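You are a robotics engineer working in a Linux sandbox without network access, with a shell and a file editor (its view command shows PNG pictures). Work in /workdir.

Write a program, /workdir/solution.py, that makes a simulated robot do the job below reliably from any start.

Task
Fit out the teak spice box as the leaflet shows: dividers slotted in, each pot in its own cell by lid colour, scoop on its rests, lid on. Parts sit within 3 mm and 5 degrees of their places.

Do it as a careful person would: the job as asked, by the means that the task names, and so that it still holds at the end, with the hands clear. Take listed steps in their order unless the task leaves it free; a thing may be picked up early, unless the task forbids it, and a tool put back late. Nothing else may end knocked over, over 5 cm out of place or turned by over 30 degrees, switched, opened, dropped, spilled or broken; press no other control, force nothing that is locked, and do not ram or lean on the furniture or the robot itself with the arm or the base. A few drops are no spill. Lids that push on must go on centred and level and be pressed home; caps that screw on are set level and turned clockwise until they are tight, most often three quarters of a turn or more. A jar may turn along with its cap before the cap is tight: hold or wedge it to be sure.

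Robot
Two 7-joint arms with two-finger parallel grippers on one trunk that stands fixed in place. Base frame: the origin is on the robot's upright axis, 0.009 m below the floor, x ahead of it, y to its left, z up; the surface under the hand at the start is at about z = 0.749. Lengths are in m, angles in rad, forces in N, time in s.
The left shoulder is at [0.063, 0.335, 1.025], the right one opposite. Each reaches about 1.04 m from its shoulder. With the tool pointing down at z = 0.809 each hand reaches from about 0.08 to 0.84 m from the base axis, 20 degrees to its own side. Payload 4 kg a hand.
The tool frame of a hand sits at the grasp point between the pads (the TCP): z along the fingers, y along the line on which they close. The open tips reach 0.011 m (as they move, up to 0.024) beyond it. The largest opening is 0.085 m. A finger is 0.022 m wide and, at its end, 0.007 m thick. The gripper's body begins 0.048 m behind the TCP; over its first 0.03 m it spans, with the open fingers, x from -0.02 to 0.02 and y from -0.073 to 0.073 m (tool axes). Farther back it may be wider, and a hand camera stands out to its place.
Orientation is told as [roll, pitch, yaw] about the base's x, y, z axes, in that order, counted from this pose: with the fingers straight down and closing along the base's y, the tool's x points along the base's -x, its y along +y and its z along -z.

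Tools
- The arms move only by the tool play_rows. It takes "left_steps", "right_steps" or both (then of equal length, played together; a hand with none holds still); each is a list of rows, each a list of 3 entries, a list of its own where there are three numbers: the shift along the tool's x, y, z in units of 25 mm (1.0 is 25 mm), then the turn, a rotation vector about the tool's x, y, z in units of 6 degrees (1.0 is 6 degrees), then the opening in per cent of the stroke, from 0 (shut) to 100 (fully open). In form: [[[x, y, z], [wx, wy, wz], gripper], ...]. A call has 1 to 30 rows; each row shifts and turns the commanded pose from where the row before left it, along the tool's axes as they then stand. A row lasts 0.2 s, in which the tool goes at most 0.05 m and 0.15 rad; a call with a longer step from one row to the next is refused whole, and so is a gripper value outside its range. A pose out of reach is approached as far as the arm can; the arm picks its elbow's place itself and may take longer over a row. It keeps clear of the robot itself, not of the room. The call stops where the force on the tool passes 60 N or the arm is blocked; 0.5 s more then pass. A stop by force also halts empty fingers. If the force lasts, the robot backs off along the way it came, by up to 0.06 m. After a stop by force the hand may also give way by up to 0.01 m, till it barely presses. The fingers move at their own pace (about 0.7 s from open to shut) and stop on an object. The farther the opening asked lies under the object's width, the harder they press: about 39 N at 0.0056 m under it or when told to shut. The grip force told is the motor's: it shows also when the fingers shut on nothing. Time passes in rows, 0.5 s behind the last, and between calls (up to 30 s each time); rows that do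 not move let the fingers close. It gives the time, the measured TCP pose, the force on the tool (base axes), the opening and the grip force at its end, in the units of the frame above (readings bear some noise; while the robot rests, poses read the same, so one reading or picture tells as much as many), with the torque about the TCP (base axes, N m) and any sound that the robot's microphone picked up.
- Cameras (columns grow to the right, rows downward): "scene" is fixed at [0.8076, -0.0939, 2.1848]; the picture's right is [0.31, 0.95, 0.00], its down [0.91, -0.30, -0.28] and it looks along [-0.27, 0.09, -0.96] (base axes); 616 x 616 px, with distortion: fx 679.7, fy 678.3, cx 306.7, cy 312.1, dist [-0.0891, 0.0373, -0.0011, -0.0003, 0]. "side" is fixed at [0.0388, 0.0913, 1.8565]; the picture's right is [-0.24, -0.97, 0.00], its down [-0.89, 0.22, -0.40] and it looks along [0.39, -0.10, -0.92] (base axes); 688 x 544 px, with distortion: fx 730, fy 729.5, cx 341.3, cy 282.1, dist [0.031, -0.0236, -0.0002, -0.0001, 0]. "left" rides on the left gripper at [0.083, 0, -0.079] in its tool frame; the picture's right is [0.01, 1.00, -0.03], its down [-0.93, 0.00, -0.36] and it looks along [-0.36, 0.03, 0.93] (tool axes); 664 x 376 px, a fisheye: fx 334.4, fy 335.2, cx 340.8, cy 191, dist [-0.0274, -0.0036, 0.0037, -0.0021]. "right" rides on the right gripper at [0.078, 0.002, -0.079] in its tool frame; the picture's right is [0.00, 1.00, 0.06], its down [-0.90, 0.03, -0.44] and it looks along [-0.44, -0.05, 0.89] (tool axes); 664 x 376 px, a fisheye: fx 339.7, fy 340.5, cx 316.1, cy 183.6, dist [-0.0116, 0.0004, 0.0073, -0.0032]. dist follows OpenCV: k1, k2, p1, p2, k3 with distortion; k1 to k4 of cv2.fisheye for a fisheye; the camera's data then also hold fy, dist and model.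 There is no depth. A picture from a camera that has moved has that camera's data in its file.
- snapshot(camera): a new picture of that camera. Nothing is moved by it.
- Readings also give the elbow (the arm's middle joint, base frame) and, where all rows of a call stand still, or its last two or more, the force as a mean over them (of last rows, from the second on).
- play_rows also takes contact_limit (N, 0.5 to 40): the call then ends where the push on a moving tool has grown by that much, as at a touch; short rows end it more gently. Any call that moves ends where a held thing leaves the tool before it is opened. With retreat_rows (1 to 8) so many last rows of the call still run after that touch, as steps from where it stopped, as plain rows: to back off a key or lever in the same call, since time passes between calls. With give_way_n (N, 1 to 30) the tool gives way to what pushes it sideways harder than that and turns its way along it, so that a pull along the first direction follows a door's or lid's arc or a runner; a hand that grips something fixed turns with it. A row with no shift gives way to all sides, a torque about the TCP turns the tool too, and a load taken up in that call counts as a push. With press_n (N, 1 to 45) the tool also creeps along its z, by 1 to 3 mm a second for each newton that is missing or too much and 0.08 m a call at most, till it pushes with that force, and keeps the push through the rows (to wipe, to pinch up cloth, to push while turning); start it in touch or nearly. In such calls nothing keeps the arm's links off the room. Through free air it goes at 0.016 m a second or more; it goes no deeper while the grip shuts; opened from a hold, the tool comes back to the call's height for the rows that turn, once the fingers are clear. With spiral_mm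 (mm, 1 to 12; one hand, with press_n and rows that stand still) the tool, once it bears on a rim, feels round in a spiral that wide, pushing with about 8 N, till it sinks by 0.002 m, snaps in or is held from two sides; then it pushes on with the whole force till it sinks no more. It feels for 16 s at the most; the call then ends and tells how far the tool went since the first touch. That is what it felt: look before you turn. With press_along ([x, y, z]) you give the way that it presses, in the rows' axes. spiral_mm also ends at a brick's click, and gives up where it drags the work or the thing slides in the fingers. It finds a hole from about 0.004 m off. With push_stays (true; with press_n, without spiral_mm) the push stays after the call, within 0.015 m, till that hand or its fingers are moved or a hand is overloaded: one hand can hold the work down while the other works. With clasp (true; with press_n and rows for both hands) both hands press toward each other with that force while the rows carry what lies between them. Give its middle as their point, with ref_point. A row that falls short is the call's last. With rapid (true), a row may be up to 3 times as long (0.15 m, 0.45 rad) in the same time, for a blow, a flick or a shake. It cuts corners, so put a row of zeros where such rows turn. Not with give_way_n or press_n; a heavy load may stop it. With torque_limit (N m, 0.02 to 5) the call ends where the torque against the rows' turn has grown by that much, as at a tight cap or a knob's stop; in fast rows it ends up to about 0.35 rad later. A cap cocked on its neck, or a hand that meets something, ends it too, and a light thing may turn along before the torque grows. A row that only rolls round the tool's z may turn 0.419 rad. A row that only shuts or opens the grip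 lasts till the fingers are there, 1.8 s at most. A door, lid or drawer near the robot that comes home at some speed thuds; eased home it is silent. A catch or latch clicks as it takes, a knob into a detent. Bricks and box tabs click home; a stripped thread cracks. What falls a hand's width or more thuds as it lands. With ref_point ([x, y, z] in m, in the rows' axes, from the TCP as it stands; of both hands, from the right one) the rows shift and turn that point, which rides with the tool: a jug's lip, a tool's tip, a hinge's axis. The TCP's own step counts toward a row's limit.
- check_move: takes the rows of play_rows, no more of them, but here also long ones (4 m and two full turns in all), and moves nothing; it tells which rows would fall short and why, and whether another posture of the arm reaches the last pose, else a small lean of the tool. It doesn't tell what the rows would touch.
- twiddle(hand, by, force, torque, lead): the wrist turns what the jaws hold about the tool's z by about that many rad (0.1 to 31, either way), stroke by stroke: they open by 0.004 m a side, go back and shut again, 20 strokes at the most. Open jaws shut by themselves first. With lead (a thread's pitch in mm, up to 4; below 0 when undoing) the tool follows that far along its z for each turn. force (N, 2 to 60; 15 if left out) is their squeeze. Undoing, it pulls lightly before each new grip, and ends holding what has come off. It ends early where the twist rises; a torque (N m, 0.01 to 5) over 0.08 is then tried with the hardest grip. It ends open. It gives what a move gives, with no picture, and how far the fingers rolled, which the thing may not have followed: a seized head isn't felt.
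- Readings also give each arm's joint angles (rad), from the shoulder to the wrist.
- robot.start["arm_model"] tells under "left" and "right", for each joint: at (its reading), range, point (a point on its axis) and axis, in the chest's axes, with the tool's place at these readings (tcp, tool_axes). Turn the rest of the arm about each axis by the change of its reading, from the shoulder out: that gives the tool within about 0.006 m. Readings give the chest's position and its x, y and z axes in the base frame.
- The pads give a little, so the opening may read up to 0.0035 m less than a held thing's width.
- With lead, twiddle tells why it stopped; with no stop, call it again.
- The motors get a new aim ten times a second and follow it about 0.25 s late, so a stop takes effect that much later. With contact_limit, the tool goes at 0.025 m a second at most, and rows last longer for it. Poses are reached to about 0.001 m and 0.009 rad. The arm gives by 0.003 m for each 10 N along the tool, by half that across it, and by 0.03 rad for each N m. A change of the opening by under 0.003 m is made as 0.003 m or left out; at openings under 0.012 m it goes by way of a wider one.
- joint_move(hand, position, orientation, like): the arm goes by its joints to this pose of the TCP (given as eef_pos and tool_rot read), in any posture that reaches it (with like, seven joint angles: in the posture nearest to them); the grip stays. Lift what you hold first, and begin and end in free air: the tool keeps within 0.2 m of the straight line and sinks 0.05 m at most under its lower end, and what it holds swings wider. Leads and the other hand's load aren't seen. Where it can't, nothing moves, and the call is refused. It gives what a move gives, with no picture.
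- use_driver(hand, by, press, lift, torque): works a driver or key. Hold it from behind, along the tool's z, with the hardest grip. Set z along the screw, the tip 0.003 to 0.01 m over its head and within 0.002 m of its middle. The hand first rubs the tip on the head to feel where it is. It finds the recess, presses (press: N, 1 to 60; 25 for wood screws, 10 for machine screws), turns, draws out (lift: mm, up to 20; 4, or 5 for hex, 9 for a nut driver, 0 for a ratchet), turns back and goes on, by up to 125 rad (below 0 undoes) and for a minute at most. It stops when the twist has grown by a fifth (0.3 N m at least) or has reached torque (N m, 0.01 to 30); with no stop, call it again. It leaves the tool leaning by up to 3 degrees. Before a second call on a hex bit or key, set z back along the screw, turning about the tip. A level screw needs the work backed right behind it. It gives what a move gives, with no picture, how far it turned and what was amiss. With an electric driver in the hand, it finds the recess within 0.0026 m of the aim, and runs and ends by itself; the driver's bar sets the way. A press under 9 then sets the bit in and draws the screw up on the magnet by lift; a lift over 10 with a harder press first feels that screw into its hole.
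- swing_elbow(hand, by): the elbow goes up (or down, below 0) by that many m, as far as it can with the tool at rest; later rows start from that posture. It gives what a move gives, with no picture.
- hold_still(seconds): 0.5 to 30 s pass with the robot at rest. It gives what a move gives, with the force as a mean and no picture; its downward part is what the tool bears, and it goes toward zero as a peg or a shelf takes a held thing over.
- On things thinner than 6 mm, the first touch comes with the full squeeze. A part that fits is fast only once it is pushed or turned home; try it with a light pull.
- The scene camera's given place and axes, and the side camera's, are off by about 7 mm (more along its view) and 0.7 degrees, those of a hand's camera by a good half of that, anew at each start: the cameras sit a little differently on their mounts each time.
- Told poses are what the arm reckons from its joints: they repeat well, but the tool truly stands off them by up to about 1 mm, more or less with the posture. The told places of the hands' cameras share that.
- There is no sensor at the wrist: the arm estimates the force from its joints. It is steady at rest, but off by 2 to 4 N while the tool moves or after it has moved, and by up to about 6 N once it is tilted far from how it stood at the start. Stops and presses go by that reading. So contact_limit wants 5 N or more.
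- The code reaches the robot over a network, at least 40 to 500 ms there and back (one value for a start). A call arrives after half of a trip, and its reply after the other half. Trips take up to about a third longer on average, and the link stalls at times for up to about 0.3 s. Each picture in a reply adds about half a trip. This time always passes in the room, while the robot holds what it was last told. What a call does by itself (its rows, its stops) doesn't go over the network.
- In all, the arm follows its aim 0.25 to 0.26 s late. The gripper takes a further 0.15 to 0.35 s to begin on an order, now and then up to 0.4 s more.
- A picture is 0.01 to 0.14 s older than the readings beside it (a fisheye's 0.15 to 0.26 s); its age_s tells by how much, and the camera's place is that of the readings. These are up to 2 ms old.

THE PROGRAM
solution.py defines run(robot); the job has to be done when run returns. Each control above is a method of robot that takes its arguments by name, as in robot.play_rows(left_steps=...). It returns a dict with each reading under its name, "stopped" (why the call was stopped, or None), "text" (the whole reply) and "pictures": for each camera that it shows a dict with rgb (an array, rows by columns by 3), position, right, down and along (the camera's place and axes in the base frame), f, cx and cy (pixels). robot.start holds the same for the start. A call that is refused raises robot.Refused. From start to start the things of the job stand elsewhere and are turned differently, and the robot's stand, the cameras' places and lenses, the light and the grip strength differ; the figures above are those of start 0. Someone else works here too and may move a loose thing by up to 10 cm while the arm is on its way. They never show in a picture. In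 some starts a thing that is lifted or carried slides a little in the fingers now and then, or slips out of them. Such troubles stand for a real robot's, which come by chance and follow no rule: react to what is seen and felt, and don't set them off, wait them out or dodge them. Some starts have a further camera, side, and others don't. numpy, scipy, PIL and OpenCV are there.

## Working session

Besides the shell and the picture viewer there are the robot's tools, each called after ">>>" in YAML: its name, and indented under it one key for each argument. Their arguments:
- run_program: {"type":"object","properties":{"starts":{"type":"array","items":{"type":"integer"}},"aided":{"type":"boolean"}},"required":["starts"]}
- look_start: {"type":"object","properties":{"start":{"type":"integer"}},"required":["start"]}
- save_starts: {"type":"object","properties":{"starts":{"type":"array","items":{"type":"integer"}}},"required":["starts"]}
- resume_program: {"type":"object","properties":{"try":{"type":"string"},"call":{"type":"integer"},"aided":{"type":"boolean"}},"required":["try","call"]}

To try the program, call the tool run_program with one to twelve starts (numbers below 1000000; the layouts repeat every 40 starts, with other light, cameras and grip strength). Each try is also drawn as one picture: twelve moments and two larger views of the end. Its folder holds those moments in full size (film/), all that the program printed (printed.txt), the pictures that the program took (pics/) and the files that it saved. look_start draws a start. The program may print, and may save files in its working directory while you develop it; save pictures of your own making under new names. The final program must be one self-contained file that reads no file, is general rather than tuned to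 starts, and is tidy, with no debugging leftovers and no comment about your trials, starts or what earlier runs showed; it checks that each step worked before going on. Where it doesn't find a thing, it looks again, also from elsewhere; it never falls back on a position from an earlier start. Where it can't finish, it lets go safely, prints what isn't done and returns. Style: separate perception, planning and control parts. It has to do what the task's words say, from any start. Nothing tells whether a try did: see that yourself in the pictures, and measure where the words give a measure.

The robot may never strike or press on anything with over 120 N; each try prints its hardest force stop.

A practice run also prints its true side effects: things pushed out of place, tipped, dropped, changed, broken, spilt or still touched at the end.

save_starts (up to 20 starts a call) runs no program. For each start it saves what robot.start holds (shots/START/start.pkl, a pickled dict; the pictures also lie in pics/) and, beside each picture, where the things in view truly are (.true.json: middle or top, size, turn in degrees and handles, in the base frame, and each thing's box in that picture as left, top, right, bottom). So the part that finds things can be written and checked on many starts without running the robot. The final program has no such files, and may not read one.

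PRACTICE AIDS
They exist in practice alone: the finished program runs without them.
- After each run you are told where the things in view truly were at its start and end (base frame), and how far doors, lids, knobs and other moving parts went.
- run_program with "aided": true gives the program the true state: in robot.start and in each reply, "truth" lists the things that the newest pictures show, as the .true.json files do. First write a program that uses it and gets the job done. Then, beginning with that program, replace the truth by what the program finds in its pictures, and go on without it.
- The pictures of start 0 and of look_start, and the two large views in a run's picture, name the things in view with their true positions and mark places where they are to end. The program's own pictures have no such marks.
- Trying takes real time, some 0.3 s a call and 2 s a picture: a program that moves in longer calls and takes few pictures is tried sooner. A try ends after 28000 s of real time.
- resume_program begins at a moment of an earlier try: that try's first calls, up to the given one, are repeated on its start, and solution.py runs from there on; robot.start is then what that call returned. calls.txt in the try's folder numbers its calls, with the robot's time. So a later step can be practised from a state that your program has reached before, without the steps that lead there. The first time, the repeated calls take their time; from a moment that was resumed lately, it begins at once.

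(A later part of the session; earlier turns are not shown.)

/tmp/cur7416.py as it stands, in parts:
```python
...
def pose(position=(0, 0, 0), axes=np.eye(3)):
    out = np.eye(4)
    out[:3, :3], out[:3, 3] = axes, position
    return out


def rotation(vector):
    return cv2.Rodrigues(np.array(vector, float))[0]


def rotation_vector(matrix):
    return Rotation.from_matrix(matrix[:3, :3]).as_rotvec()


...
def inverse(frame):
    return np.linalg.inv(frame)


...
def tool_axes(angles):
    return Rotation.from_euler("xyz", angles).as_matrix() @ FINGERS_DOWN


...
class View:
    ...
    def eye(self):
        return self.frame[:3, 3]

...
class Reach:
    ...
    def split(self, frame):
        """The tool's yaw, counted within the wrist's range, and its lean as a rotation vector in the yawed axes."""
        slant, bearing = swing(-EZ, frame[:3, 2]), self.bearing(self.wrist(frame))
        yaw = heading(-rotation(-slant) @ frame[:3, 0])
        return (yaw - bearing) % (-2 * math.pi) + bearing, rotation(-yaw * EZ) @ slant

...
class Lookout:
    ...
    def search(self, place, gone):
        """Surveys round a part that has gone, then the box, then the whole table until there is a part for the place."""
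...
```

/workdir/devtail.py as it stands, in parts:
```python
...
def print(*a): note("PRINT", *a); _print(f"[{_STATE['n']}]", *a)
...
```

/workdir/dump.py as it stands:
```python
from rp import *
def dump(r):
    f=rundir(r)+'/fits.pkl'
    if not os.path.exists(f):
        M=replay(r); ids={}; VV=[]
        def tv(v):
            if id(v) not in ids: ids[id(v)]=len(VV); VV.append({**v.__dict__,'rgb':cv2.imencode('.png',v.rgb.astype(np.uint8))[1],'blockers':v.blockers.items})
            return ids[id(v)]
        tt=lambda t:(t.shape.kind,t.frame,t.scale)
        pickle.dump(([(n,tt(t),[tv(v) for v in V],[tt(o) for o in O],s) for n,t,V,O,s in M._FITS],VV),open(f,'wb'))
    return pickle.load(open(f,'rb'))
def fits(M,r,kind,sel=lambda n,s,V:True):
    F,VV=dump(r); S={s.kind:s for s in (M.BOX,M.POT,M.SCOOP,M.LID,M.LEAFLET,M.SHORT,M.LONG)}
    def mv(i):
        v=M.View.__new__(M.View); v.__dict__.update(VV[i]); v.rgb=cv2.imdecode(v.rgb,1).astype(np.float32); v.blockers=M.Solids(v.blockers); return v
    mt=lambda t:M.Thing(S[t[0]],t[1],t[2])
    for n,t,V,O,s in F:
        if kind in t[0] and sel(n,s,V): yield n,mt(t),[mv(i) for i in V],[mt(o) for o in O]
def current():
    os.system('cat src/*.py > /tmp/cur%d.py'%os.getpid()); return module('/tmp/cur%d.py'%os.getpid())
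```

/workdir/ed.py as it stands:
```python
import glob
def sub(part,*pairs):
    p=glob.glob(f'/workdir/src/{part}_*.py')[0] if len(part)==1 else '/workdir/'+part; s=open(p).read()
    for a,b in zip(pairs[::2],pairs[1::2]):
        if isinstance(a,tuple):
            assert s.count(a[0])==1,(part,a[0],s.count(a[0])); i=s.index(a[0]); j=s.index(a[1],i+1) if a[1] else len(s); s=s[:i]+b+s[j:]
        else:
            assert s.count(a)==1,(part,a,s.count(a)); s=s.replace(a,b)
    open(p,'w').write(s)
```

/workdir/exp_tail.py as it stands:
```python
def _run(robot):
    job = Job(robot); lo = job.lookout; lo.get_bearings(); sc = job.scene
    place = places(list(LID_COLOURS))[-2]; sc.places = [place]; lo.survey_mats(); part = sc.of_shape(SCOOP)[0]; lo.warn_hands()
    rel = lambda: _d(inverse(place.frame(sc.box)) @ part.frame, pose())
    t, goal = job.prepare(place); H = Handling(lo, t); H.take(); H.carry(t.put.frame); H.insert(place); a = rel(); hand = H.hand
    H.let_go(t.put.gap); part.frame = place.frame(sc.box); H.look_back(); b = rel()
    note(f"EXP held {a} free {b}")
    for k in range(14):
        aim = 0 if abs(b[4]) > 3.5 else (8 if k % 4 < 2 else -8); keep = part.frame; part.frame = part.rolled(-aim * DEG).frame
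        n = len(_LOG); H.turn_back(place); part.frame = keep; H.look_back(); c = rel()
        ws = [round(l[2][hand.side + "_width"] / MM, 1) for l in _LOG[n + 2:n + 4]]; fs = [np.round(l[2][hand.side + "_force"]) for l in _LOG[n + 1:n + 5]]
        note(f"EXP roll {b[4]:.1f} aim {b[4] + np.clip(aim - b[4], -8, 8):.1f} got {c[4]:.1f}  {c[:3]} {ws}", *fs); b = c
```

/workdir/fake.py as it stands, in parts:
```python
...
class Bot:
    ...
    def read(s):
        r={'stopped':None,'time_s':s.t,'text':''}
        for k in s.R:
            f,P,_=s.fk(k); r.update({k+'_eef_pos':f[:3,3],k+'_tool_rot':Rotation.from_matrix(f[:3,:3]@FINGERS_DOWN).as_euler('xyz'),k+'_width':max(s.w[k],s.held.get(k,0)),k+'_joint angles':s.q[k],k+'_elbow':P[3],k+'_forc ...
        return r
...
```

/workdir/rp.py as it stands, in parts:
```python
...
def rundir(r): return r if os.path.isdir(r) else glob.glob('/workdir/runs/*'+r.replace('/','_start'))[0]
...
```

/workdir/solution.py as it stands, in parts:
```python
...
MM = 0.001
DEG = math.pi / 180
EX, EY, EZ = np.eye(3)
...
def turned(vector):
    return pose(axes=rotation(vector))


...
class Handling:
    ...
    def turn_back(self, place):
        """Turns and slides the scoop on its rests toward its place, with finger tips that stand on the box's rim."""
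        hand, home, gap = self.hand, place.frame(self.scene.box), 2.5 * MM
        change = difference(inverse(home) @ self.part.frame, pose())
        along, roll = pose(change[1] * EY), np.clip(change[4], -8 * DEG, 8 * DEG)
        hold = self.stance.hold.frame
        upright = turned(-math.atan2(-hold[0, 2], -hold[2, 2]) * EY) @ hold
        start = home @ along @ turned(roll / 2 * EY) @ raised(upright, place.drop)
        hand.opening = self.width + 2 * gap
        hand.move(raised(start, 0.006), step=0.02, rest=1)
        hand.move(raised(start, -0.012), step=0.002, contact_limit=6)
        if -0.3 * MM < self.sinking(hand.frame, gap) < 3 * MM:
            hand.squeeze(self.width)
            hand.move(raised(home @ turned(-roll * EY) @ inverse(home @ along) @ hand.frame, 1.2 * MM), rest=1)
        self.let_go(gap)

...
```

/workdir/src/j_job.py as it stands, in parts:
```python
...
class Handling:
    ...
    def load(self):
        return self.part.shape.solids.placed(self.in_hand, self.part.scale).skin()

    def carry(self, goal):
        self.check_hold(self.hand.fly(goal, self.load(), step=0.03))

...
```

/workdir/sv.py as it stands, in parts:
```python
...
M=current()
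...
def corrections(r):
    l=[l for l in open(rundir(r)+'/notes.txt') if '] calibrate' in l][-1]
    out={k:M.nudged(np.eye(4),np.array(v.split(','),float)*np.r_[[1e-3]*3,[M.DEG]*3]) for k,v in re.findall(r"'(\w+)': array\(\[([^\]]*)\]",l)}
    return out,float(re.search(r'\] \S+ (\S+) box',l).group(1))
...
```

>>> run_program:
  starts: [6,12,25,33]
  aided: true

```text
start 6: the program ran to its end; ended at 362 s after 200 calls; force stops 0; side effects: none; picture: runs/022_start6/film.png
truly, at the start (base frame, m): teak spice box middle [0.578, 0.024, 0.76], turned -94.0 degrees; short divider middle [0.396, -0.277, 0.761], turned 92.0 degrees; short divider middle [0.437, -0.263, 0.761], turned -86.0 degrees; short divider middle [0.46, -0.275, 0.761], turned 92.0 degrees; long divider middle [0.382, 0.307, 0.761], turned 94.0 degrees; long divider middle [0.414, 0.309, 0.761], turned 94.0 degrees; turmeric pot middle [0.533, 0.22, 0.776], turned 144.0 degrees; pepper pot middle [0.675, 0.472, 0.773], turned 29.0 degrees; chilli pot middle [0.662, 0.233, 0.776], turned 116.0 degrees; salt pot middle [0.591, 0.334, 0.776], turned -16.0 degrees; cardamom pot middle [0.642, 0.363, 0.776], turned 61.0 degrees; urad dal pot middle [0.579, 0.277, 0.776], turned 44.0 degrees; cloves pot middle [0.514, 0.298, 0.776], turned -120.0 degrees; toor dal pot middle [0.515, 0.36, 0.776], turned -91.0 degrees; cumin pot middle [0.595, 0.204, 0.776], turned 136.0 degrees; hing pot middle [0.513, 0.448, 0.776], turned -31.0 degrees
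truly, at the end (base frame, m): teak spice box middle [0.578, 0.024, 0.76], turned -94.0 degrees; short divider middle [0.396, -0.277, 0.761], turned 92.0 degrees; short divider middle [0.437, -0.263, 0.761], turned -86.0 degrees; short divider middle [0.46, -0.275, 0.761], turned 92.0 degrees; long divider middle [0.382, 0.307, 0.761], turned 94.0 degrees; long divider middle [0.414, 0.309, 0.761], turned 94.0 degrees; turmeric pot middle [0.533, 0.22, 0.776], turned 144.0 degrees; pepper pot middle [0.675, 0.472, 0.773], turned 29.0 degrees; chilli pot middle [0.662, 0.233, 0.776], turned 116.0 degrees; salt pot middle [0.591, 0.334, 0.776], turned -16.0 degrees; cardamom pot middle [0.642, 0.363, 0.776], turned 61.0 degrees; urad dal pot middle [0.579, 0.277, 0.776], turned 44.0 degrees; cloves pot middle [0.514, 0.298, 0.776], turned -120.0 degrees; toor dal pot middle [0.515, 0.36, 0.776], turned -91.0 degrees; cumin pot middle [0.595, 0.204, 0.776], turned 136.0 degrees; hing pot middle [0.513, 0.448, 0.776], turned -31.0 degrees
[200] real 338 cpu 37 elbow (0.3731, 49)

start 12: the program ran to its end; ended at 385 s after 204 calls; force stops 0; side effects: none; picture: runs/022_start12/film.png
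truly, at the start (base frame, m): teak spice box middle [0.588, -0.096, 0.752], turned -105.0 degrees; short divider middle [0.34, -0.413, 0.753], turned 89.0 degrees; short divider middle [0.375, -0.414, 0.753], turned 89.0 degrees; short divider middle [0.409, -0.414, 0.753], turned 89.0 degrees; long divider middle [0.422, 0.274, 0.753], turned 75.0 degrees; long divider middle [0.463, 0.246, 0.753], turned 73.0 degrees; turmeric pot middle [0.736, 0.305, 0.768], turned -173.0 degrees; pepper pot middle [0.552, 0.281, 0.768], turned -78.0 degrees; chilli pot middle [0.725, 0.234, 0.768], turned -95.0 degrees; salt pot middle [0.654, 0.321, 0.768], turned 163.0 degrees; cardamom pot middle [0.544, 0.138, 0.768], turned -103.0 degrees; urad dal pot middle [0.654, 0.257, 0.768], turned 97.0 degrees; cloves pot middle [0.667, 0.101, 0.768], turned -56.0 degrees; toor dal pot middle [0.566, 0.204, 0.768], turned 95.0 degrees; cumin pot middle [0.633, 0.163, 0.768], turned 3.0 degrees; hing pot middle [0.696, 0.161, 0.768], turned 163.0 degrees
truly, at the end (base frame, m): teak spice box middle [0.588, -0.096, 0.752], turned -105.0 degrees; short divider middle [0.34, -0.413, 0.753], turned 89.0 degrees; short divider middle [0.375, -0.414, 0.753], turned 89.0 degrees; short divider middle [0.409, -0.414, 0.753], turned 89.0 degrees; long divider middle [0.422, 0.274, 0.753], turned 75.0 degrees; long divider middle [0.463, 0.246, 0.753], turned 73.0 degrees; turmeric pot middle [0.736, 0.305, 0.768], turned -173.0 degrees; pepper pot middle [0.552, 0.281, 0.768], turned -78.0 degrees; chilli pot middle [0.725, 0.234, 0.768], turned -95.0 degrees; salt pot middle [0.654, 0.321, 0.768], turned 163.0 degrees; cardamom pot middle [0.544, 0.138, 0.768], turned -103.0 degrees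; urad dal pot middle [0.654, 0.257, 0.768], turned 97.0 degrees; cloves pot middle [0.667, 0.101, 0.768], turned -56.0 degrees; toor dal pot middle [0.566, 0.204, 0.768], turned 95.0 degrees; cumin pot middle [0.633, 0.163, 0.768], turned 3.0 degrees; hing pot middle [0.696, 0.161, 0.768], turned 163.0 degrees
[204] real 340 cpu 28 elbow (0.32, 38)

start 25: the program ran to its end; ended at 374 s after 202 calls; force stops 0; side effects: none; picture: runs/022_start25/film.png
truly, at the start (base frame, m): teak spice box middle [0.697, 0.042, 0.76], turned -86.0 degrees; short divider middle [0.56, -0.33, 0.761], turned 99.0 degrees; short divider middle [0.597, -0.324, 0.761], turned 100.0 degrees; short divider middle [0.635, -0.318, 0.761], turned 100.0 degrees; long divider middle [0.475, 0.339, 0.761], turned -83.0 degrees; long divider middle [0.513, 0.344, 0.761], turned 97.0 degrees; turmeric pot middle [0.615, 0.491, 0.778], turned -104.0 degrees; pepper pot middle [0.715, 0.398, 0.778], turned -103.0 degrees; chilli pot middle [0.804, 0.249, 0.778], turned 161.0 degrees; salt pot middle [0.631, 0.391, 0.778], turned -94.0 degrees; cardamom pot middle [0.689, 0.485, 0.778], turned -92.0 degrees; urad dal pot middle [0.779, 0.489, 0.778], turned 139.0 degrees; cloves pot middle [0.705, 0.323, 0.778], turned -101.0 degrees; toor dal pot middle [0.784, 0.416, 0.778], turned 35.0 degrees; cumin pot middle [0.647, 0.261, 0.778], turned -24.0 degrees; hing pot middle [0.617, 0.324, 0.778], turned 177.0 degrees
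truly, at the end (base frame, m): teak spice box middle [0.697, 0.042, 0.76], turned -86.0 degrees; short divider middle [0.56, -0.33, 0.761], turned 99.0 degrees; short divider middle [0.597, -0.324, 0.761], turned 100.0 degrees; short divider middle [0.635, -0.318, 0.761], turned 100.0 degrees; long divider middle [0.475, 0.339, 0.761], turned -83.0 degrees; long divider middle [0.513, 0.344, 0.761], turned 97.0 degrees; turmeric pot middle [0.615, 0.491, 0.778], turned -104.0 degrees; pepper pot middle [0.715, 0.398, 0.778], turned -103.0 degrees; chilli pot middle [0.804, 0.249, 0.778], turned 161.0 degrees; salt pot middle [0.631, 0.391, 0.778], turned -94.0 degrees; cardamom pot middle [0.689, 0.485, 0.778], turned -92.0 degrees; urad dal pot middle [0.779, 0.489, 0.778], turned 139.0 degrees; cloves pot middle [0.705, 0.323, 0.778], turned -101.0 degrees; toor dal pot middle [0.784, 0.416, 0.778], turned 35.0 degrees; cumin pot middle [0.647, 0.261, 0.778], turned -24.0 degrees; hing pot middle [0.617, 0.324, 0.778], turned 177.0 degrees
[202] real 339 cpu 30 elbow (0.39, 50)

start 33: the program ran to its end; ended at 415 s after 205 calls; force stops 0; side effects: none; picture: runs/022_start33/film.png
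truly, at the start (base frame, m): teak spice box middle [0.682, -0.054, 0.765], turned -82.0 degrees; short divider middle [0.505, -0.4, 0.766], turned 94.0 degrees; short divider middle [0.537, -0.398, 0.766], turned 94.0 degrees; short divider middle [0.57, -0.396, 0.766], turned 94.0 degrees; long divider middle [0.495, 0.26, 0.766], turned 94.0 degrees; long divider middle [0.545, 0.261, 0.766], turned 89.0 degrees; turmeric pot middle [0.705, 0.217, 0.78], turned 98.0 degrees; pepper pot middle [0.815, 0.398, 0.773], turned 95.0 degrees; chilli pot middle [0.638, 0.246, 0.78], turned 148.0 degrees; salt pot middle [0.708, 0.292, 0.78], turned -154.0 degrees; cardamom pot middle [0.617, 0.386, 0.78], turned -16.0 degrees; urad dal pot middle [0.675, 0.376, 0.78], turned -24.0 degrees; cloves pot middle [0.725, 0.158, 0.78], turned 70.0 degrees; toor dal pot middle [0.624, 0.166, 0.78], turned -136.0 degrees; cumin pot middle [0.628, 0.304, 0.78], turned 90.0 degrees; hing pot middle [0.759, 0.335, 0.78], turned 69.0 degrees
truly, at the end (base frame, m): teak spice box middle [0.682, -0.054, 0.765], turned -82.0 degrees; short divider middle [0.505, -0.4, 0.766], turned 94.0 degrees; short divider middle [0.537, -0.398, 0.766], turned 94.0 degrees; short divider middle [0.57, -0.396, 0.766], turned 94.0 degrees; long divider middle [0.495, 0.26, 0.766], turned 94.0 degrees; long divider middle [0.545, 0.261, 0.766], turned 89.0 degrees; turmeric pot middle [0.705, 0.217, 0.78], turned 98.0 degrees; pepper pot middle [0.815, 0.398, 0.773], turned 95.0 degrees; chilli pot middle [0.638, 0.246, 0.78], turned 148.0 degrees; salt pot middle [0.708, 0.292, 0.78], turned -154.0 degrees; cardamom pot middle [0.617, 0.386, 0.78], turned -16.0 degrees; urad dal pot middle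 [0.675, 0.376, 0.78], turned -24.0 degrees; cloves pot middle [0.725, 0.158, 0.78], turned 70.0 degrees; toor dal pot middle [0.624, 0.166, 0.78], turned -136.0 degrees; cumin pot middle [0.628, 0.304, 0.78], turned 90.0 degrees; hing pot middle [0.759, 0.335, 0.78], turned 69.0 degrees
[205] real 363 cpu 31 elbow (0.3331, 38)
```

```bash
cd /workdir && for s in 6 12 25 33; do echo $s; grep -E "EXP|STOP|TEXT" runs/022_start$s/notes.txt | grep -v "as much as was asked"| sed 's/^[^E]*EXP//' | cut -c1-105; done; python er3.py 022/6 022/25 | cut -c1-700
```

```text
6
 held [-0.34 -0.3   4.48 -0.19  1.01 -0.03] free [ 0.19  0.14  0.49 -0.05 11.32 -0.09]
 roll 11.3 aim 3.3 got 11.6  [0.39 0.04 0.4 ] [10.8, 10.8] [1. 2. 2.] [ 2. -0.  1.] [-0.  1. -2.] [-1.  1
 roll 11.6 aim 3.6 got 5.0  [0.15 0.   0.4 ] [10.8, 10.8] [-1.  0.  1.] [-0.  2.  2.] [ 0. -1. -0.] [ 1. 
 roll 5.0 aim 0.0 got 12.0  [0.26 0.88 0.26] [10.8, 10.8] [-1.  1. -0.] [ 0. -2.  0.] [ 1.  0. -1.] [ 1. 
 roll 12.0 aim 4.0 got -1.5  [-0.01  0.16  0.33] [10.8, 10.8] [0. 0. 1.] [ 0. -1.  2.] [ 1. -0. -1.] [ 1.
 roll -1.5 aim 6.5 got 1.8  [-0.06  1.    0.31] [10.8, 10.8] [ 1.  1. -0.] [2. 1. 0.] [ 1. -2. -1.] [ 1. 
 roll 1.8 aim 8.0 got 20.1  [0.07 0.46 0.19] [10.8, 10.8] [2. 0. 1.] [ 3. -1. -0.] [ 0.  1. -1.] [ 1.  1.
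 roll 20.1 aim 12.1 got 20.8  [ 0.09 -0.28  0.29] [10.8, 10.8] [-2.  1.  0.] [-2.  0.  2.] [ 3. -0. -1.] 
 roll 20.8 aim 12.8 got 11.5  [0.1  0.88 0.41] [10.8, 10.8] [-1. -0.  2.] [-2.  1.  1.] [ 1. -1.  0.] [ 0
 roll 11.5 aim 3.5 got 9.8  [0.06 1.89 0.2 ] [10.8, 10.8] [-1. -0.  2.] [1. 0. 2.] [ 1.  0. -3.] [ 1.  0.
 roll 9.8 aim 1.8 got 11.4  [ 0.34 -0.24  0.49] [10.8, 10.8] [-1. -0.  2.] [ 1. -1.  2.] [ 2.  1. -2.] [ 
 roll 11.4 aim 3.4 got 12.0  [0.2  0.68 0.25] [10.8, 10.8] [-1. -2.  2.] [ 0. -0.  2.] [ 0. -0. -1.] [-0.
 roll 12.0 aim 4.0 got 4.7  [0.21 0.79 0.55] [10.8, 10.8] [1. 0. 0.] [-2.  2.  2.] [ 1.  0. -0.] [ 1.  1.
 roll 4.7 aim 0.0 got 12.4  [0.08 0.99 0.13] [10.8, 10.8] [-1.  2.  1.] [1. 1. 0.] [-0. -0. -1.] [-0. -1.
 roll 12.4 aim 4.4 got 11.6  [0.36 0.07 0.34] [10.8, 10.8] [-0. -0.  2.] [-1. -0.  2.] [ 2.  1. -1.] [ 1.
12
 held [0.44 0.27 2.86 0.12 0.84 0.47] free [ -0.02   0.18  -0.99  -0.55 -12.66   0.18]
 roll -12.7 aim -4.7 got 7.0  [-0.07 -0.49 -0.79] [11.6, 11.6] [-1.  1.  2.] [1. 1. 2.] [-1. -1.  0.] [-1
 roll 7.0 aim 0.0 got -4.5  [ 0.05 -0.12 -0.81] [11.6, 11.6] [ 0.  1. -0.] [ 0.  0. -0.] [-0.  1. -1.] [-
 roll -4.5 aim 0.0 got -7.7  [-0.24 -0.27 -0.91] [11.6, 11.6] [-1.  0.  1.] [-2.  1.  2.] [-1.  0. -0.] [
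 roll -7.7 aim 0.0 got -3.9  [-0.33  0.56 -1.26] [11.6, 11.6] [-1.  1.  1.] [-0.  0. -0.] [-1. -0. -1.] [
 roll -3.9 aim 0.0 got 7.7  [-0.46  0.68 -1.23] [11.6, 11.6] [-1.  0.  1.] [-1.  0.  1.] [ 0. -0.  0.] [-
 roll 7.7 aim 0.0 got 6.9  [-0.18  0.35 -1.04] [11.6, 11.6] [-0.  0. -0.] [ 0.  1. -0.] [-1. -0. -0.] [-1
 roll 6.9 aim 0.0 got -12.5  [ 0.02  0.44 -1.12] [11.6, 11.6] [-0. -0.  0.] [-1. -1.  0.] [ 0. -0. -1.] [
 roll -12.5 aim -4.5 got 11.3  [-0.27  0.45 -1.08] [11.6, 11.6] [-1. -0.  0.] [-2. -1. -0.] [-0.  0. -2.]
 roll 11.3 aim 3.3 got -0.5  [ 0.11 -0.6  -0.78] [11.6, 11.6] [ 0. -1.  2.] [ 0. -0.  1.] [-1. -1. -0.] [
 roll -0.5 aim 7.5 got 8.2  [-0.28  0.65 -1.15] [11.6, 11.6] [-1.  1.  1.] [-0.  0.  1.] [ 0. -1. -0.] [ 
 roll 8.2 aim 0.2 got 11.5  [-0.01  0.12 -0.96] [11.6, 11.6] [ 0. -1.  1.] [ 0. -1.  0.] [-1. -0. -1.] [-
 roll 11.5 aim 3.5 got 0.5  [-0.09 -1.4  -0.75] [11.6, 11.6] [-1. -1. -1.] [-0. -0. -1.] [-0.  1. -0.] [-
 roll 0.5 aim 8.0 got 10.5  [-0.38 -0.13 -0.94] [11.6, 11.6] [-1. -1.  0.] [-1. -1. -0.] [-1.  0.  1.] [-
 roll 10.5 aim 2.5 got -10.0  [ 0.03  0.13 -0.74] [11.6, 11.6] [-0. -0.  2.] [-0. -0.  1.] [-1.  0. -0.] 
25
 held [-0.3   0.19  5.33 -0.05  0.87  0.17] free [ 0.16  0.4   0.53 -0.52 10.97 -0.15]
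 roll 11.0 aim 3.0 got 2.4  [ 0.23 -0.19  0.48] [12.7, 12.7] [-0. -2. -1.] [ 0. -1. -1.] [ 2. -1.  0.] [ 
 roll 2.4 aim 8.0 got -6.6  [0.34 0.62 0.2 ] [12.7, 12.7] [ 1. -0.  0.] [ 0. -2.  1.] [0. 0. 1.] [ 1. -0.
 roll -6.6 aim 0.0 got 8.9  [-0.01  1.31  0.8 ] [12.7, 12.7] [2. 1. 1.] [ 1. -0.  1.] [ 0. -0. -2.] [ 0. 
 roll 8.9 aim 0.9 got 2.0  [0.27 0.07 0.26] [12.7, 12.7] [-1.  1.  1.] [ 1. -1. -0.] [ 0. -0.  1.] [ 0. -
 roll 2.0 aim 8.0 got 1.6  [0.01 0.3  0.56] [17.5, 17.5] [ 1. -0.  2.] [3. 1. 1.] [ 1.  1. -0.] [-1. -0. 
 roll 1.6 aim 8.0 got 9.8  [0.16 0.13 0.66] [12.7, 12.7] [1. 1. 1.] [1. 0. 0.] [ 0.  1. -0.] [ 0.  1. -0.
 roll 9.8 aim 1.8 got 2.2  [0.29 0.74 0.29] [12.7, 12.7] [-0.  1.  0.] [ 0.  1. -0.] [ 0.  0. -1.] [ 0.  
 roll 2.2 aim -5.8 got 1.7  [ 0.2  -0.13  0.59] [12.7, 12.7] [-0. -1.  1.] [-1. -1. -0.] [ 2. -0.  0.] [ 
 roll 1.7 aim 8.0 got 10.6  [ 0.45 -0.13  0.28] [12.7, 12.7] [0. 0. 1.] [1. 1. 1.] [-1. -0. -1.] [-1. -0.
 roll 10.6 aim 2.6 got 6.7  [ 0.34 -0.62  0.53] [12.7, 12.7] [-0. -1.  1.] [ 1. -0.  0.] [ 1.  1. -0.] [ 
 roll 6.7 aim 0.0 got -1.4  [0.28 0.64 0.19] [12.7, 12.7] [-1.  1.  0.] [-1.  1.  0.] [0. 1. 0.] [0. 1. 1
 roll -1.4 aim -8.0 got 4.4  [0.22 0.15 0.58] [12.7, 12.7] [-1.  0.  0.] [ 0.  0. -0.] [1. 0. 0.] [1. 0. 
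 roll 4.4 aim 0.0 got -5.4  [0.05 0.24 0.73] [12.7, 12.7] [-0.  1.  0.] [ 0.  0. -0.] [ 0.  0. -1.] [ 0. 
 roll -5.4 aim 0.0 got -2.3  [ 0.3  -0.18  0.63] [12.7, 12.7] [ 0. -1.  2.] [-0. -0.  2.] [-2.  0.  0.] [
33
 held [ 0.09  0.57  3.02  0.37 -1.33 -0.32] free [ 0.06  0.44 -0.36 -0.44  6.93 -0.02]
 roll 6.9 aim 0.0 got 3.2  [ 0.07 -0.29  0.01] [10.8, 10.8] [ 1. -0.  2.] [-0.  0.  2.] [-1.  1. -2.] [-1
 roll 3.2 aim 8.0 got 18.4  [-0.14  0.8  -0.19] [10.8, 10.8] [-1.  2. -0.] [-0.  1. -1.] [-2.  1. -3.] [-
 roll 18.4 aim 10.4 got 12.2  [ 0.19  0.69 -0.49] [10.8, 10.8] [-3.  3.  2.] [-3.  0.  1.] [1. 0. 2.] [2.
 roll 12.2 aim 4.2 got 12.0  [-0.04  1.02 -0.35] [10.8, 10.8] [-1. -1.  1.] [1. 1. 2.] [2. 0. 0.] [2. 0. 
 roll 12.0 aim 4.0 got 3.6  [-0.15 -0.01  0.1 ] [10.8, 10.8] [-0.  1.  0.] [ 0. -0.  2.] [-0.  1.  0.] [ 
 roll 3.6 aim 0.0 got -4.5  [ 0.2  -0.15 -0.27] [10.8, 10.8] [-0. -1.  3.] [-1. -0.  2.] [1. 1. 2.] [2. 1
 roll -4.5 aim 0.0 got -13.4  [ 0.09  0.49 -0.5 ] [10.8, 10.8] [-0.  1.  1.] [2. 0. 2.] [-0.  1.  0.] [-0
 roll -13.4 aim -5.4 got 4.7  [ 0.04 -0.69  0.01] [10.8, 10.8] [-0. -1.  0.] [-1. -1.  1.] [-2.  2.  0.] 
 roll 4.7 aim 0.0 got 1.2  [-0.01 -0.36  0.06] [10.8, 10.8] [ 2.  2. -0.] [0. 0. 4.] [ 1. -1. -1.] [ 1. -
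 roll 1.2 aim 8.0 got 20.5  [-0.04  0.72 -0.05] [10.8, 10.8] [1. 0. 3.] [0. 0. 2.] [-1. -1. -1.] [-2. -0.
 roll 20.5 aim 12.5 got 17.3  [ 0.34  0.44 -0.5 ] [10.8, 10.8] [-1. -0.  4.] [-0.  0.  3.] [-0.  2. -1.] 
 roll 17.3 aim 9.3 got 12.2  [-0.1   0.99 -0.3 ] [10.8, 10.8] [-1.  1.  2.] [ 0. -0.  3.] [ 1. -1.  2.] [
 roll 12.2 aim 4.2 got 12.0  [ 0.08 -0.89 -0.17] [10.8, 10.8] [-2.  0.  2.] [-1.  2.  1.] [ 2.  3. -2.] [
 roll 12.0 aim 4.0 got 4.1  [-0.02  0.36  0.05] [10.8, 10.8] [-1.  1.  0.] [-0.  2.  4.] [0. 1. 0.] [ 1. 
022/6 | 0.8666 | 74l -1.0S f2 o17>-0.6 f1 w10.8 | 83l -0.7S f1 o17>-0.1 f2 w10.8 | 92l -0.7S f-0 o17>-1.1 f0 w10.8 | 101l -0.8S f1 o17>-0.3 f2 w10.8 | 110l -0.5S f-0 o17>-0.3 f0 w10.8 | 137l -1.0S f2 o17>-0.4 f1 w10.8 | 146l -0.8S f2 o17>-0.6 f2 w10.8 | 155l -0.8S f2 o17>-0.4 f2 w10.8 | 164l -1.2S f2 o17>-0.7 f2 w10.8 | 173l -1.1S f0 o17>-0.3 f2 w10.8 | 182l -0.9S f1 o17>-1.4 f0 w10.8
   release | 0.5>0.8 f0 | -0.3>-0.4 f-0 | 0.1>-0.0 f-0 | 0.2>0.1 f0 | 0.5>0.3 f-1 | 0.1>0.3 f0 | 0.4>0.5 f0 | 0.2>0.1 f-0 | -0.2>-0.5 f-1 | 0.4>0.4 f0 | -0.4>-0.5 f-1 | -0.2>-0.3 f-1 | 0.1>-0.0 f-0 | -0.4>-0.4 f1 | 0.5>-0.3 f-0
022/25 | 1.0133 | 78l -1.0S f-1 o18>-0.9 f-1 w12.7 | 87l -2.4S f0 o18>-2.5 f1 w12.7 | 96l -1.4S f1 o18>-1.1 f1 w12.7 | 105l -1.4S f1 o18>-1.2 f-0 w12.7 | 121l -1.0S f1 o18>-0.8 f0 w12.7 | 130l -1.1S f0 o18>-0.9 f-0 w12.7 | 139l -1.2S f1 o18>-1.1 f-0 w12.7 | 148l -1.1S f1 o18>-0.8 f1 w12.7 | 157l -1.3S f1 o18>-1.2 f0 w12.7 | 166l -0.9S f0 o18>-1.0 f0 w12.7 | 175l -1.1S f0 o18>-1.1 f-0 w12.7 | 184l -1.1S f0 o18>-1.0 f-0 w12.7 | 193l -1.1S f2 o18>-1.0 f2 w12.7
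   release | 0.4>0.8 f-1 | -0.1>-0.1 f0 | -1.6>-0.8 f0 | -0.0>0.0 f0 | 0.2>0.2 f0 | -0.4>-0.2 f0 | -0.0>0.1 f0 | 0.3>0.3 f-1 | -0.3>-0.1 f0 | -0.6>-0.5 f0 | 0.2>0.2 f0 | 0.1>0.2 f0 | -0.3>-0.2 f0 | 0.2>0.1 f0
```

```bash
cd /workdir && cat > er4.py <<'E'
from sv import *
np.set_printoptions(precision=2,suppress=True,linewidth=200)
fr=lambda R,sd='left': M.pose(R[sd+'_eef_pos'],M.tool_axes(R[sd+'_tool_rot']))
A=[]
for k,run in enumerate(sys.argv[1:]):
    s,L=load(run); cor,sc=corrections(run); N=open(rundir(run)+'/notes.txt').read(); m=re.search(r'calibrate \[(.*?)\] (\S+)',N)
    box=M.pose(np.array(m.group(1).split(),float)/1e3,M.rotation(float(m.group(2))*M.DEG*M.EZ)); home=box@M.pose(np.array([M.TROUGH_X,0,M.SCOOP_AXIS_Z])*sc/1e3)
    for n,r0,aim,got in re.findall(r'\[(\d+) \S+ EXP roll (\S+) aim (\S+) got (\S+)',N):
        n=int(n); F=[M.inverse(home)@fr(L[n-1-j][2]) for j in (7,6,5,4)]
        if L[n-7][2]['left_width']>.014: continue
        p=M.carry(M.inverse(F[1]),[0,F[1][1,3],0]); p[1]=0
        X=np.array([M.carry(f,p)*1e3 for f in F]); turn=M.rotation_vector(F[2]@M.inverse(F[1]))[1]/M.DEG
        A.append([k,float(got)-float(r0)-turn,*X[:,0],X[2,2]-X[1,2],turn,float(got)])
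A=np.array(A); D=np.eye(4)[A[:,0].astype(int)]
for cols in ([],[4],[2,4],[3,4],[2,3,4],[2,4,7],[2,5]):
    X=np.c_[A[:,cols],D]; c=np.linalg.lstsq(X,A[:,1],rcond=None)[0]; print(cols,c,(A[:,1]-X@c).std())
X=np.c_[A[:,4]-A[:,2]]; c=np.linalg.lstsq(X,A[:,1],rcond=None)[0]; print(c,(A[:,1]-X@c).std())
o=np.argsort(A[:,6]); print(np.c_[A[o,6],A[o,1],A[o,2],A[o,4],A[o,0]][:16].T)
print(np.sort(np.abs(A[:,-1])))
E
python er4.py 022/6 022/12 022/25 022/33
```

```text
Traceback (most recent call last):
  File "/workdir/er4.py", line 9, in <module>
    n=int(n); F=[M.inverse(home)@fr(L[n-1-j][2]) for j in (7,6,5,4)]
                                 ~~^^^^^^^^^^^^^
  File "/workdir/er4.py", line 3, in <lambda>
    fr=lambda R,sd='left': M.pose(R[sd+'_eef_pos'],M.tool_axes(R[sd+'_tool_rot']))
                                  ~^^^^^^^^^^^^^^^
KeyError: 'left_eef_pos'
```

```bash
cd /workdir && python - <<'E'
from ed import sub
sub('er4.py',"        n=int(n); F=","        n=int(n)\n        if 'left_width' not in L[n-8][2]: continue\n        F=")
E
python er4.py 022/6 022/12 022/25 022/33
```

```text
[] [5.32 0.63 1.1  3.12] 7.0074631867721235
[4] [-11.39   4.07   2.08  -2.     7.93] 5.747435835706161
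[2, 4] [  0.05 -11.42   4.06   2.05  -2.01   7.91] 5.74740623413109
[3, 4] [ -1.4  -11.33   4.14   2.39  -2.18   8.43] 5.741783110922153
[2, 3, 4] [  0.08  -1.41 -11.38   4.12   2.35  -2.21   8.41] 5.741708003002923
[2, 4, 7] [  0.36 -11.47   0.07   4.4    1.92  -1.9    8.01] 5.730783924153669
[2, 5] [ -0.06 -11.83   4.49   1.92  -1.79   7.84] 5.737259452304818
[-4.68] 7.235689664520178
[[ -0.09  -0.02  -0.01  -0.     0.08   0.19   0.2    0.3    0.3    0.4    0.4    0.4    0.4    0.49   0.5    0.5 ]
 [ -0.49   2.69   9.68   1.77  -1.65   9.68   1.32  12.6    8.16  -4.67   1.6    0.57 -13.43  16.01   2.63   8.46]
 [  0.77   0.64  -0.15   0.99   0.14   0.04   0.25   0.61  -0.16  -0.15  -0.21  -0.09   0.21   0.65  -0.77   0.27]
 [  0.37   0.33  -0.13   0.69   0.14   0.13   0.4    0.06   0.03  -0.59  -0.35   0.19   0.78   0.55  -0.55  -0.37]
 [  3.     3.     0.     3.     0.     3.     0.     3.     0.     0.     2.     0.     3.     1.     2.     0.  ]]
[ 0.5  0.5  1.2  1.4  1.5  1.7  1.8  2.   2.2  2.3  2.4  3.2  3.6  3.9  4.1  4.4  4.5  4.5  4.7  4.7  5.   5.4  6.6  6.7  6.9  7.   7.7  7.7  8.2  8.9  9.8  9.8 10.  10.5 10.6 11.3 11.4 11.5 11.5
 11.6 11.6 12.  12.  12.  12.  12.2 12.2 12.4 12.5 13.4 17.3 18.4 20.1 20.5 20.8]
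```

```bash
cd /workdir && python - <<'E'
from ed import sub
sub('j',"np.clip(change[4], -8 * DEG, 8 * DEG)","np.clip(change[4], -5.5 * DEG, 5.5 * DEG)","turned(roll / 2 * EY)","turned(math.copysign(4 * DEG, roll) * EY)","hand.frame, 1.2 * MM), rest=1)","hand.frame, -0.9 * MM), rest=1)")
sub('exp_tail.py',"-8, 8):.1f}","-5.5, 5.5):.1f}","(8 if k % 4 < 2 else -8)","(8 if b[4] > 0 else -8)")
E
cat src/*.py devtail.py exp_tail.py > solution.py; python -m py_compile solution.py
```

```text
(no output)
```

>>> run_program:
  starts: [6,12,25]
  aided: true

```text
start 6: the program ran to its end; ended at 376 s after 200 calls; force stops 0; side effects: none; picture: runs/023_start6/film.png
truly, at the start (base frame, m): teak spice box middle [0.578, 0.024, 0.76], turned -94.0 degrees; short divider middle [0.396, -0.277, 0.761], turned 92.0 degrees; short divider middle [0.437, -0.263, 0.761], turned -86.0 degrees; short divider middle [0.46, -0.275, 0.761], turned 92.0 degrees; long divider middle [0.382, 0.307, 0.761], turned 94.0 degrees; long divider middle [0.414, 0.309, 0.761], turned 94.0 degrees; turmeric pot middle [0.533, 0.22, 0.776], turned 144.0 degrees; pepper pot middle [0.675, 0.472, 0.773], turned 29.0 degrees; chilli pot middle [0.662, 0.233, 0.776], turned 116.0 degrees; salt pot middle [0.591, 0.334, 0.776], turned -16.0 degrees; cardamom pot middle [0.642, 0.363, 0.776], turned 61.0 degrees; urad dal pot middle [0.579, 0.277, 0.776], turned 44.0 degrees; cloves pot middle [0.514, 0.298, 0.776], turned -120.0 degrees; toor dal pot middle [0.515, 0.36, 0.776], turned -91.0 degrees; cumin pot middle [0.595, 0.204, 0.776], turned 136.0 degrees; hing pot middle [0.513, 0.448, 0.776], turned -31.0 degrees
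truly, at the end (base frame, m): teak spice box middle [0.579, 0.024, 0.76], turned -94.0 degrees; short divider middle [0.396, -0.277, 0.761], turned 92.0 degrees; short divider middle [0.437, -0.263, 0.761], turned -86.0 degrees; short divider middle [0.46, -0.275, 0.761], turned 92.0 degrees; long divider middle [0.382, 0.307, 0.761], turned 94.0 degrees; long divider middle [0.414, 0.309, 0.761], turned 94.0 degrees; turmeric pot middle [0.533, 0.22, 0.776], turned 144.0 degrees; pepper pot middle [0.675, 0.472, 0.773], turned 29.0 degrees; chilli pot middle [0.662, 0.233, 0.776], turned 116.0 degrees; salt pot middle [0.591, 0.334, 0.776], turned -16.0 degrees; cardamom pot middle [0.642, 0.363, 0.776], turned 61.0 degrees; urad dal pot middle [0.579, 0.277, 0.776], turned 44.0 degrees; cloves pot middle [0.514, 0.298, 0.776], turned -120.0 degrees; toor dal pot middle [0.515, 0.36, 0.776], turned -91.0 degrees; cumin pot middle [0.595, 0.204, 0.776], turned 136.0 degrees; hing pot middle [0.513, 0.448, 0.776], turned -31.0 degrees
[200] real 368 cpu 53 elbow (0.382, 49)

start 12: the program ran to its end; ended at 395 s after 204 calls; force stops 0; side effects: none; picture: runs/023_start12/film.png
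truly, at the start (base frame, m): teak spice box middle [0.588, -0.096, 0.752], turned -105.0 degrees; short divider middle [0.34, -0.413, 0.753], turned 89.0 degrees; short divider middle [0.375, -0.414, 0.753], turned 89.0 degrees; short divider middle [0.409, -0.414, 0.753], turned 89.0 degrees; long divider middle [0.422, 0.274, 0.753], turned 75.0 degrees; long divider middle [0.463, 0.246, 0.753], turned 73.0 degrees; turmeric pot middle [0.736, 0.305, 0.768], turned -173.0 degrees; pepper pot middle [0.552, 0.281, 0.768], turned -78.0 degrees; chilli pot middle [0.725, 0.234, 0.768], turned -95.0 degrees; salt pot middle [0.654, 0.321, 0.768], turned 163.0 degrees; cardamom pot middle [0.544, 0.138, 0.768], turned -103.0 degrees; urad dal pot middle [0.654, 0.257, 0.768], turned 97.0 degrees; cloves pot middle [0.667, 0.101, 0.768], turned -56.0 degrees; toor dal pot middle [0.566, 0.204, 0.768], turned 95.0 degrees; cumin pot middle [0.633, 0.163, 0.768], turned 3.0 degrees; hing pot middle [0.696, 0.161, 0.768], turned 163.0 degrees
truly, at the end (base frame, m): teak spice box middle [0.588, -0.096, 0.752], turned -105.0 degrees; short divider middle [0.34, -0.413, 0.753], turned 89.0 degrees; short divider middle [0.375, -0.414, 0.753], turned 89.0 degrees; short divider middle [0.409, -0.414, 0.753], turned 89.0 degrees; long divider middle [0.423, 0.274, 0.753], turned 75.0 degrees; long divider middle [0.463, 0.246, 0.753], turned 73.0 degrees; turmeric pot middle [0.736, 0.305, 0.768], turned -173.0 degrees; pepper pot middle [0.552, 0.281, 0.768], turned -78.0 degrees; chilli pot middle [0.725, 0.234, 0.768], turned -95.0 degrees; salt pot middle [0.655, 0.321, 0.768], turned 163.0 degrees; cardamom pot middle [0.544, 0.138, 0.768], turned -103.0 degrees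; urad dal pot middle [0.654, 0.257, 0.768], turned 97.0 degrees; cloves pot middle [0.667, 0.101, 0.768], turned -56.0 degrees; toor dal pot middle [0.566, 0.204, 0.768], turned 95.0 degrees; cumin pot middle [0.633, 0.163, 0.768], turned 3.0 degrees; hing pot middle [0.697, 0.16, 0.768], turned 163.0 degrees
[204] real 360 cpu 37 elbow (0.32, 38)

start 25: the program ran to its end; ended at 482 s after 219 calls; force stops 0; side effects: none; picture: runs/023_start25/film.png
truly, at the start (base frame, m): teak spice box middle [0.697, 0.042, 0.76], turned -86.0 degrees; short divider middle [0.56, -0.33, 0.761], turned 99.0 degrees; short divider middle [0.597, -0.324, 0.761], turned 100.0 degrees; short divider middle [0.635, -0.318, 0.761], turned 100.0 degrees; long divider middle [0.475, 0.339, 0.761], turned -83.0 degrees; long divider middle [0.513, 0.344, 0.761], turned 97.0 degrees; turmeric pot middle [0.615, 0.491, 0.778], turned -104.0 degrees; pepper pot middle [0.715, 0.398, 0.778], turned -103.0 degrees; chilli pot middle [0.804, 0.249, 0.778], turned 161.0 degrees; salt pot middle [0.631, 0.391, 0.778], turned -94.0 degrees; cardamom pot middle [0.689, 0.485, 0.778], turned -92.0 degrees; urad dal pot middle [0.779, 0.489, 0.778], turned 139.0 degrees; cloves pot middle [0.705, 0.323, 0.778], turned -101.0 degrees; toor dal pot middle [0.784, 0.416, 0.778], turned 35.0 degrees; cumin pot middle [0.647, 0.261, 0.778], turned -24.0 degrees; hing pot middle [0.617, 0.324, 0.778], turned 177.0 degrees
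truly, at the end (base frame, m): teak spice box middle [0.697, 0.042, 0.76], turned -86.0 degrees; short divider middle [0.56, -0.33, 0.761], turned 99.0 degrees; short divider middle [0.597, -0.324, 0.761], turned 100.0 degrees; short divider middle [0.635, -0.318, 0.761], turned 100.0 degrees; long divider middle [0.475, 0.339, 0.761], turned -83.0 degrees; long divider middle [0.513, 0.344, 0.761], turned 97.0 degrees; turmeric pot middle [0.615, 0.491, 0.778], turned -104.0 degrees; pepper pot middle [0.715, 0.398, 0.778], turned -103.0 degrees; chilli pot middle [0.804, 0.249, 0.778], turned 161.0 degrees; salt pot middle [0.631, 0.391, 0.778], turned -94.0 degrees; cardamom pot middle [0.689, 0.485, 0.778], turned -92.0 degrees; urad dal pot middle [0.779, 0.489, 0.778], turned 139.0 degrees; cloves pot middle [0.705, 0.323, 0.778], turned -101.0 degrees; toor dal pot middle [0.784, 0.416, 0.778], turned 35.0 degrees; cumin pot middle [0.647, 0.261, 0.778], turned -24.0 degrees; hing pot middle [0.617, 0.324, 0.778], turned 177.0 degrees
[219] real 466 cpu 102 elbow (0.372, 62)
```

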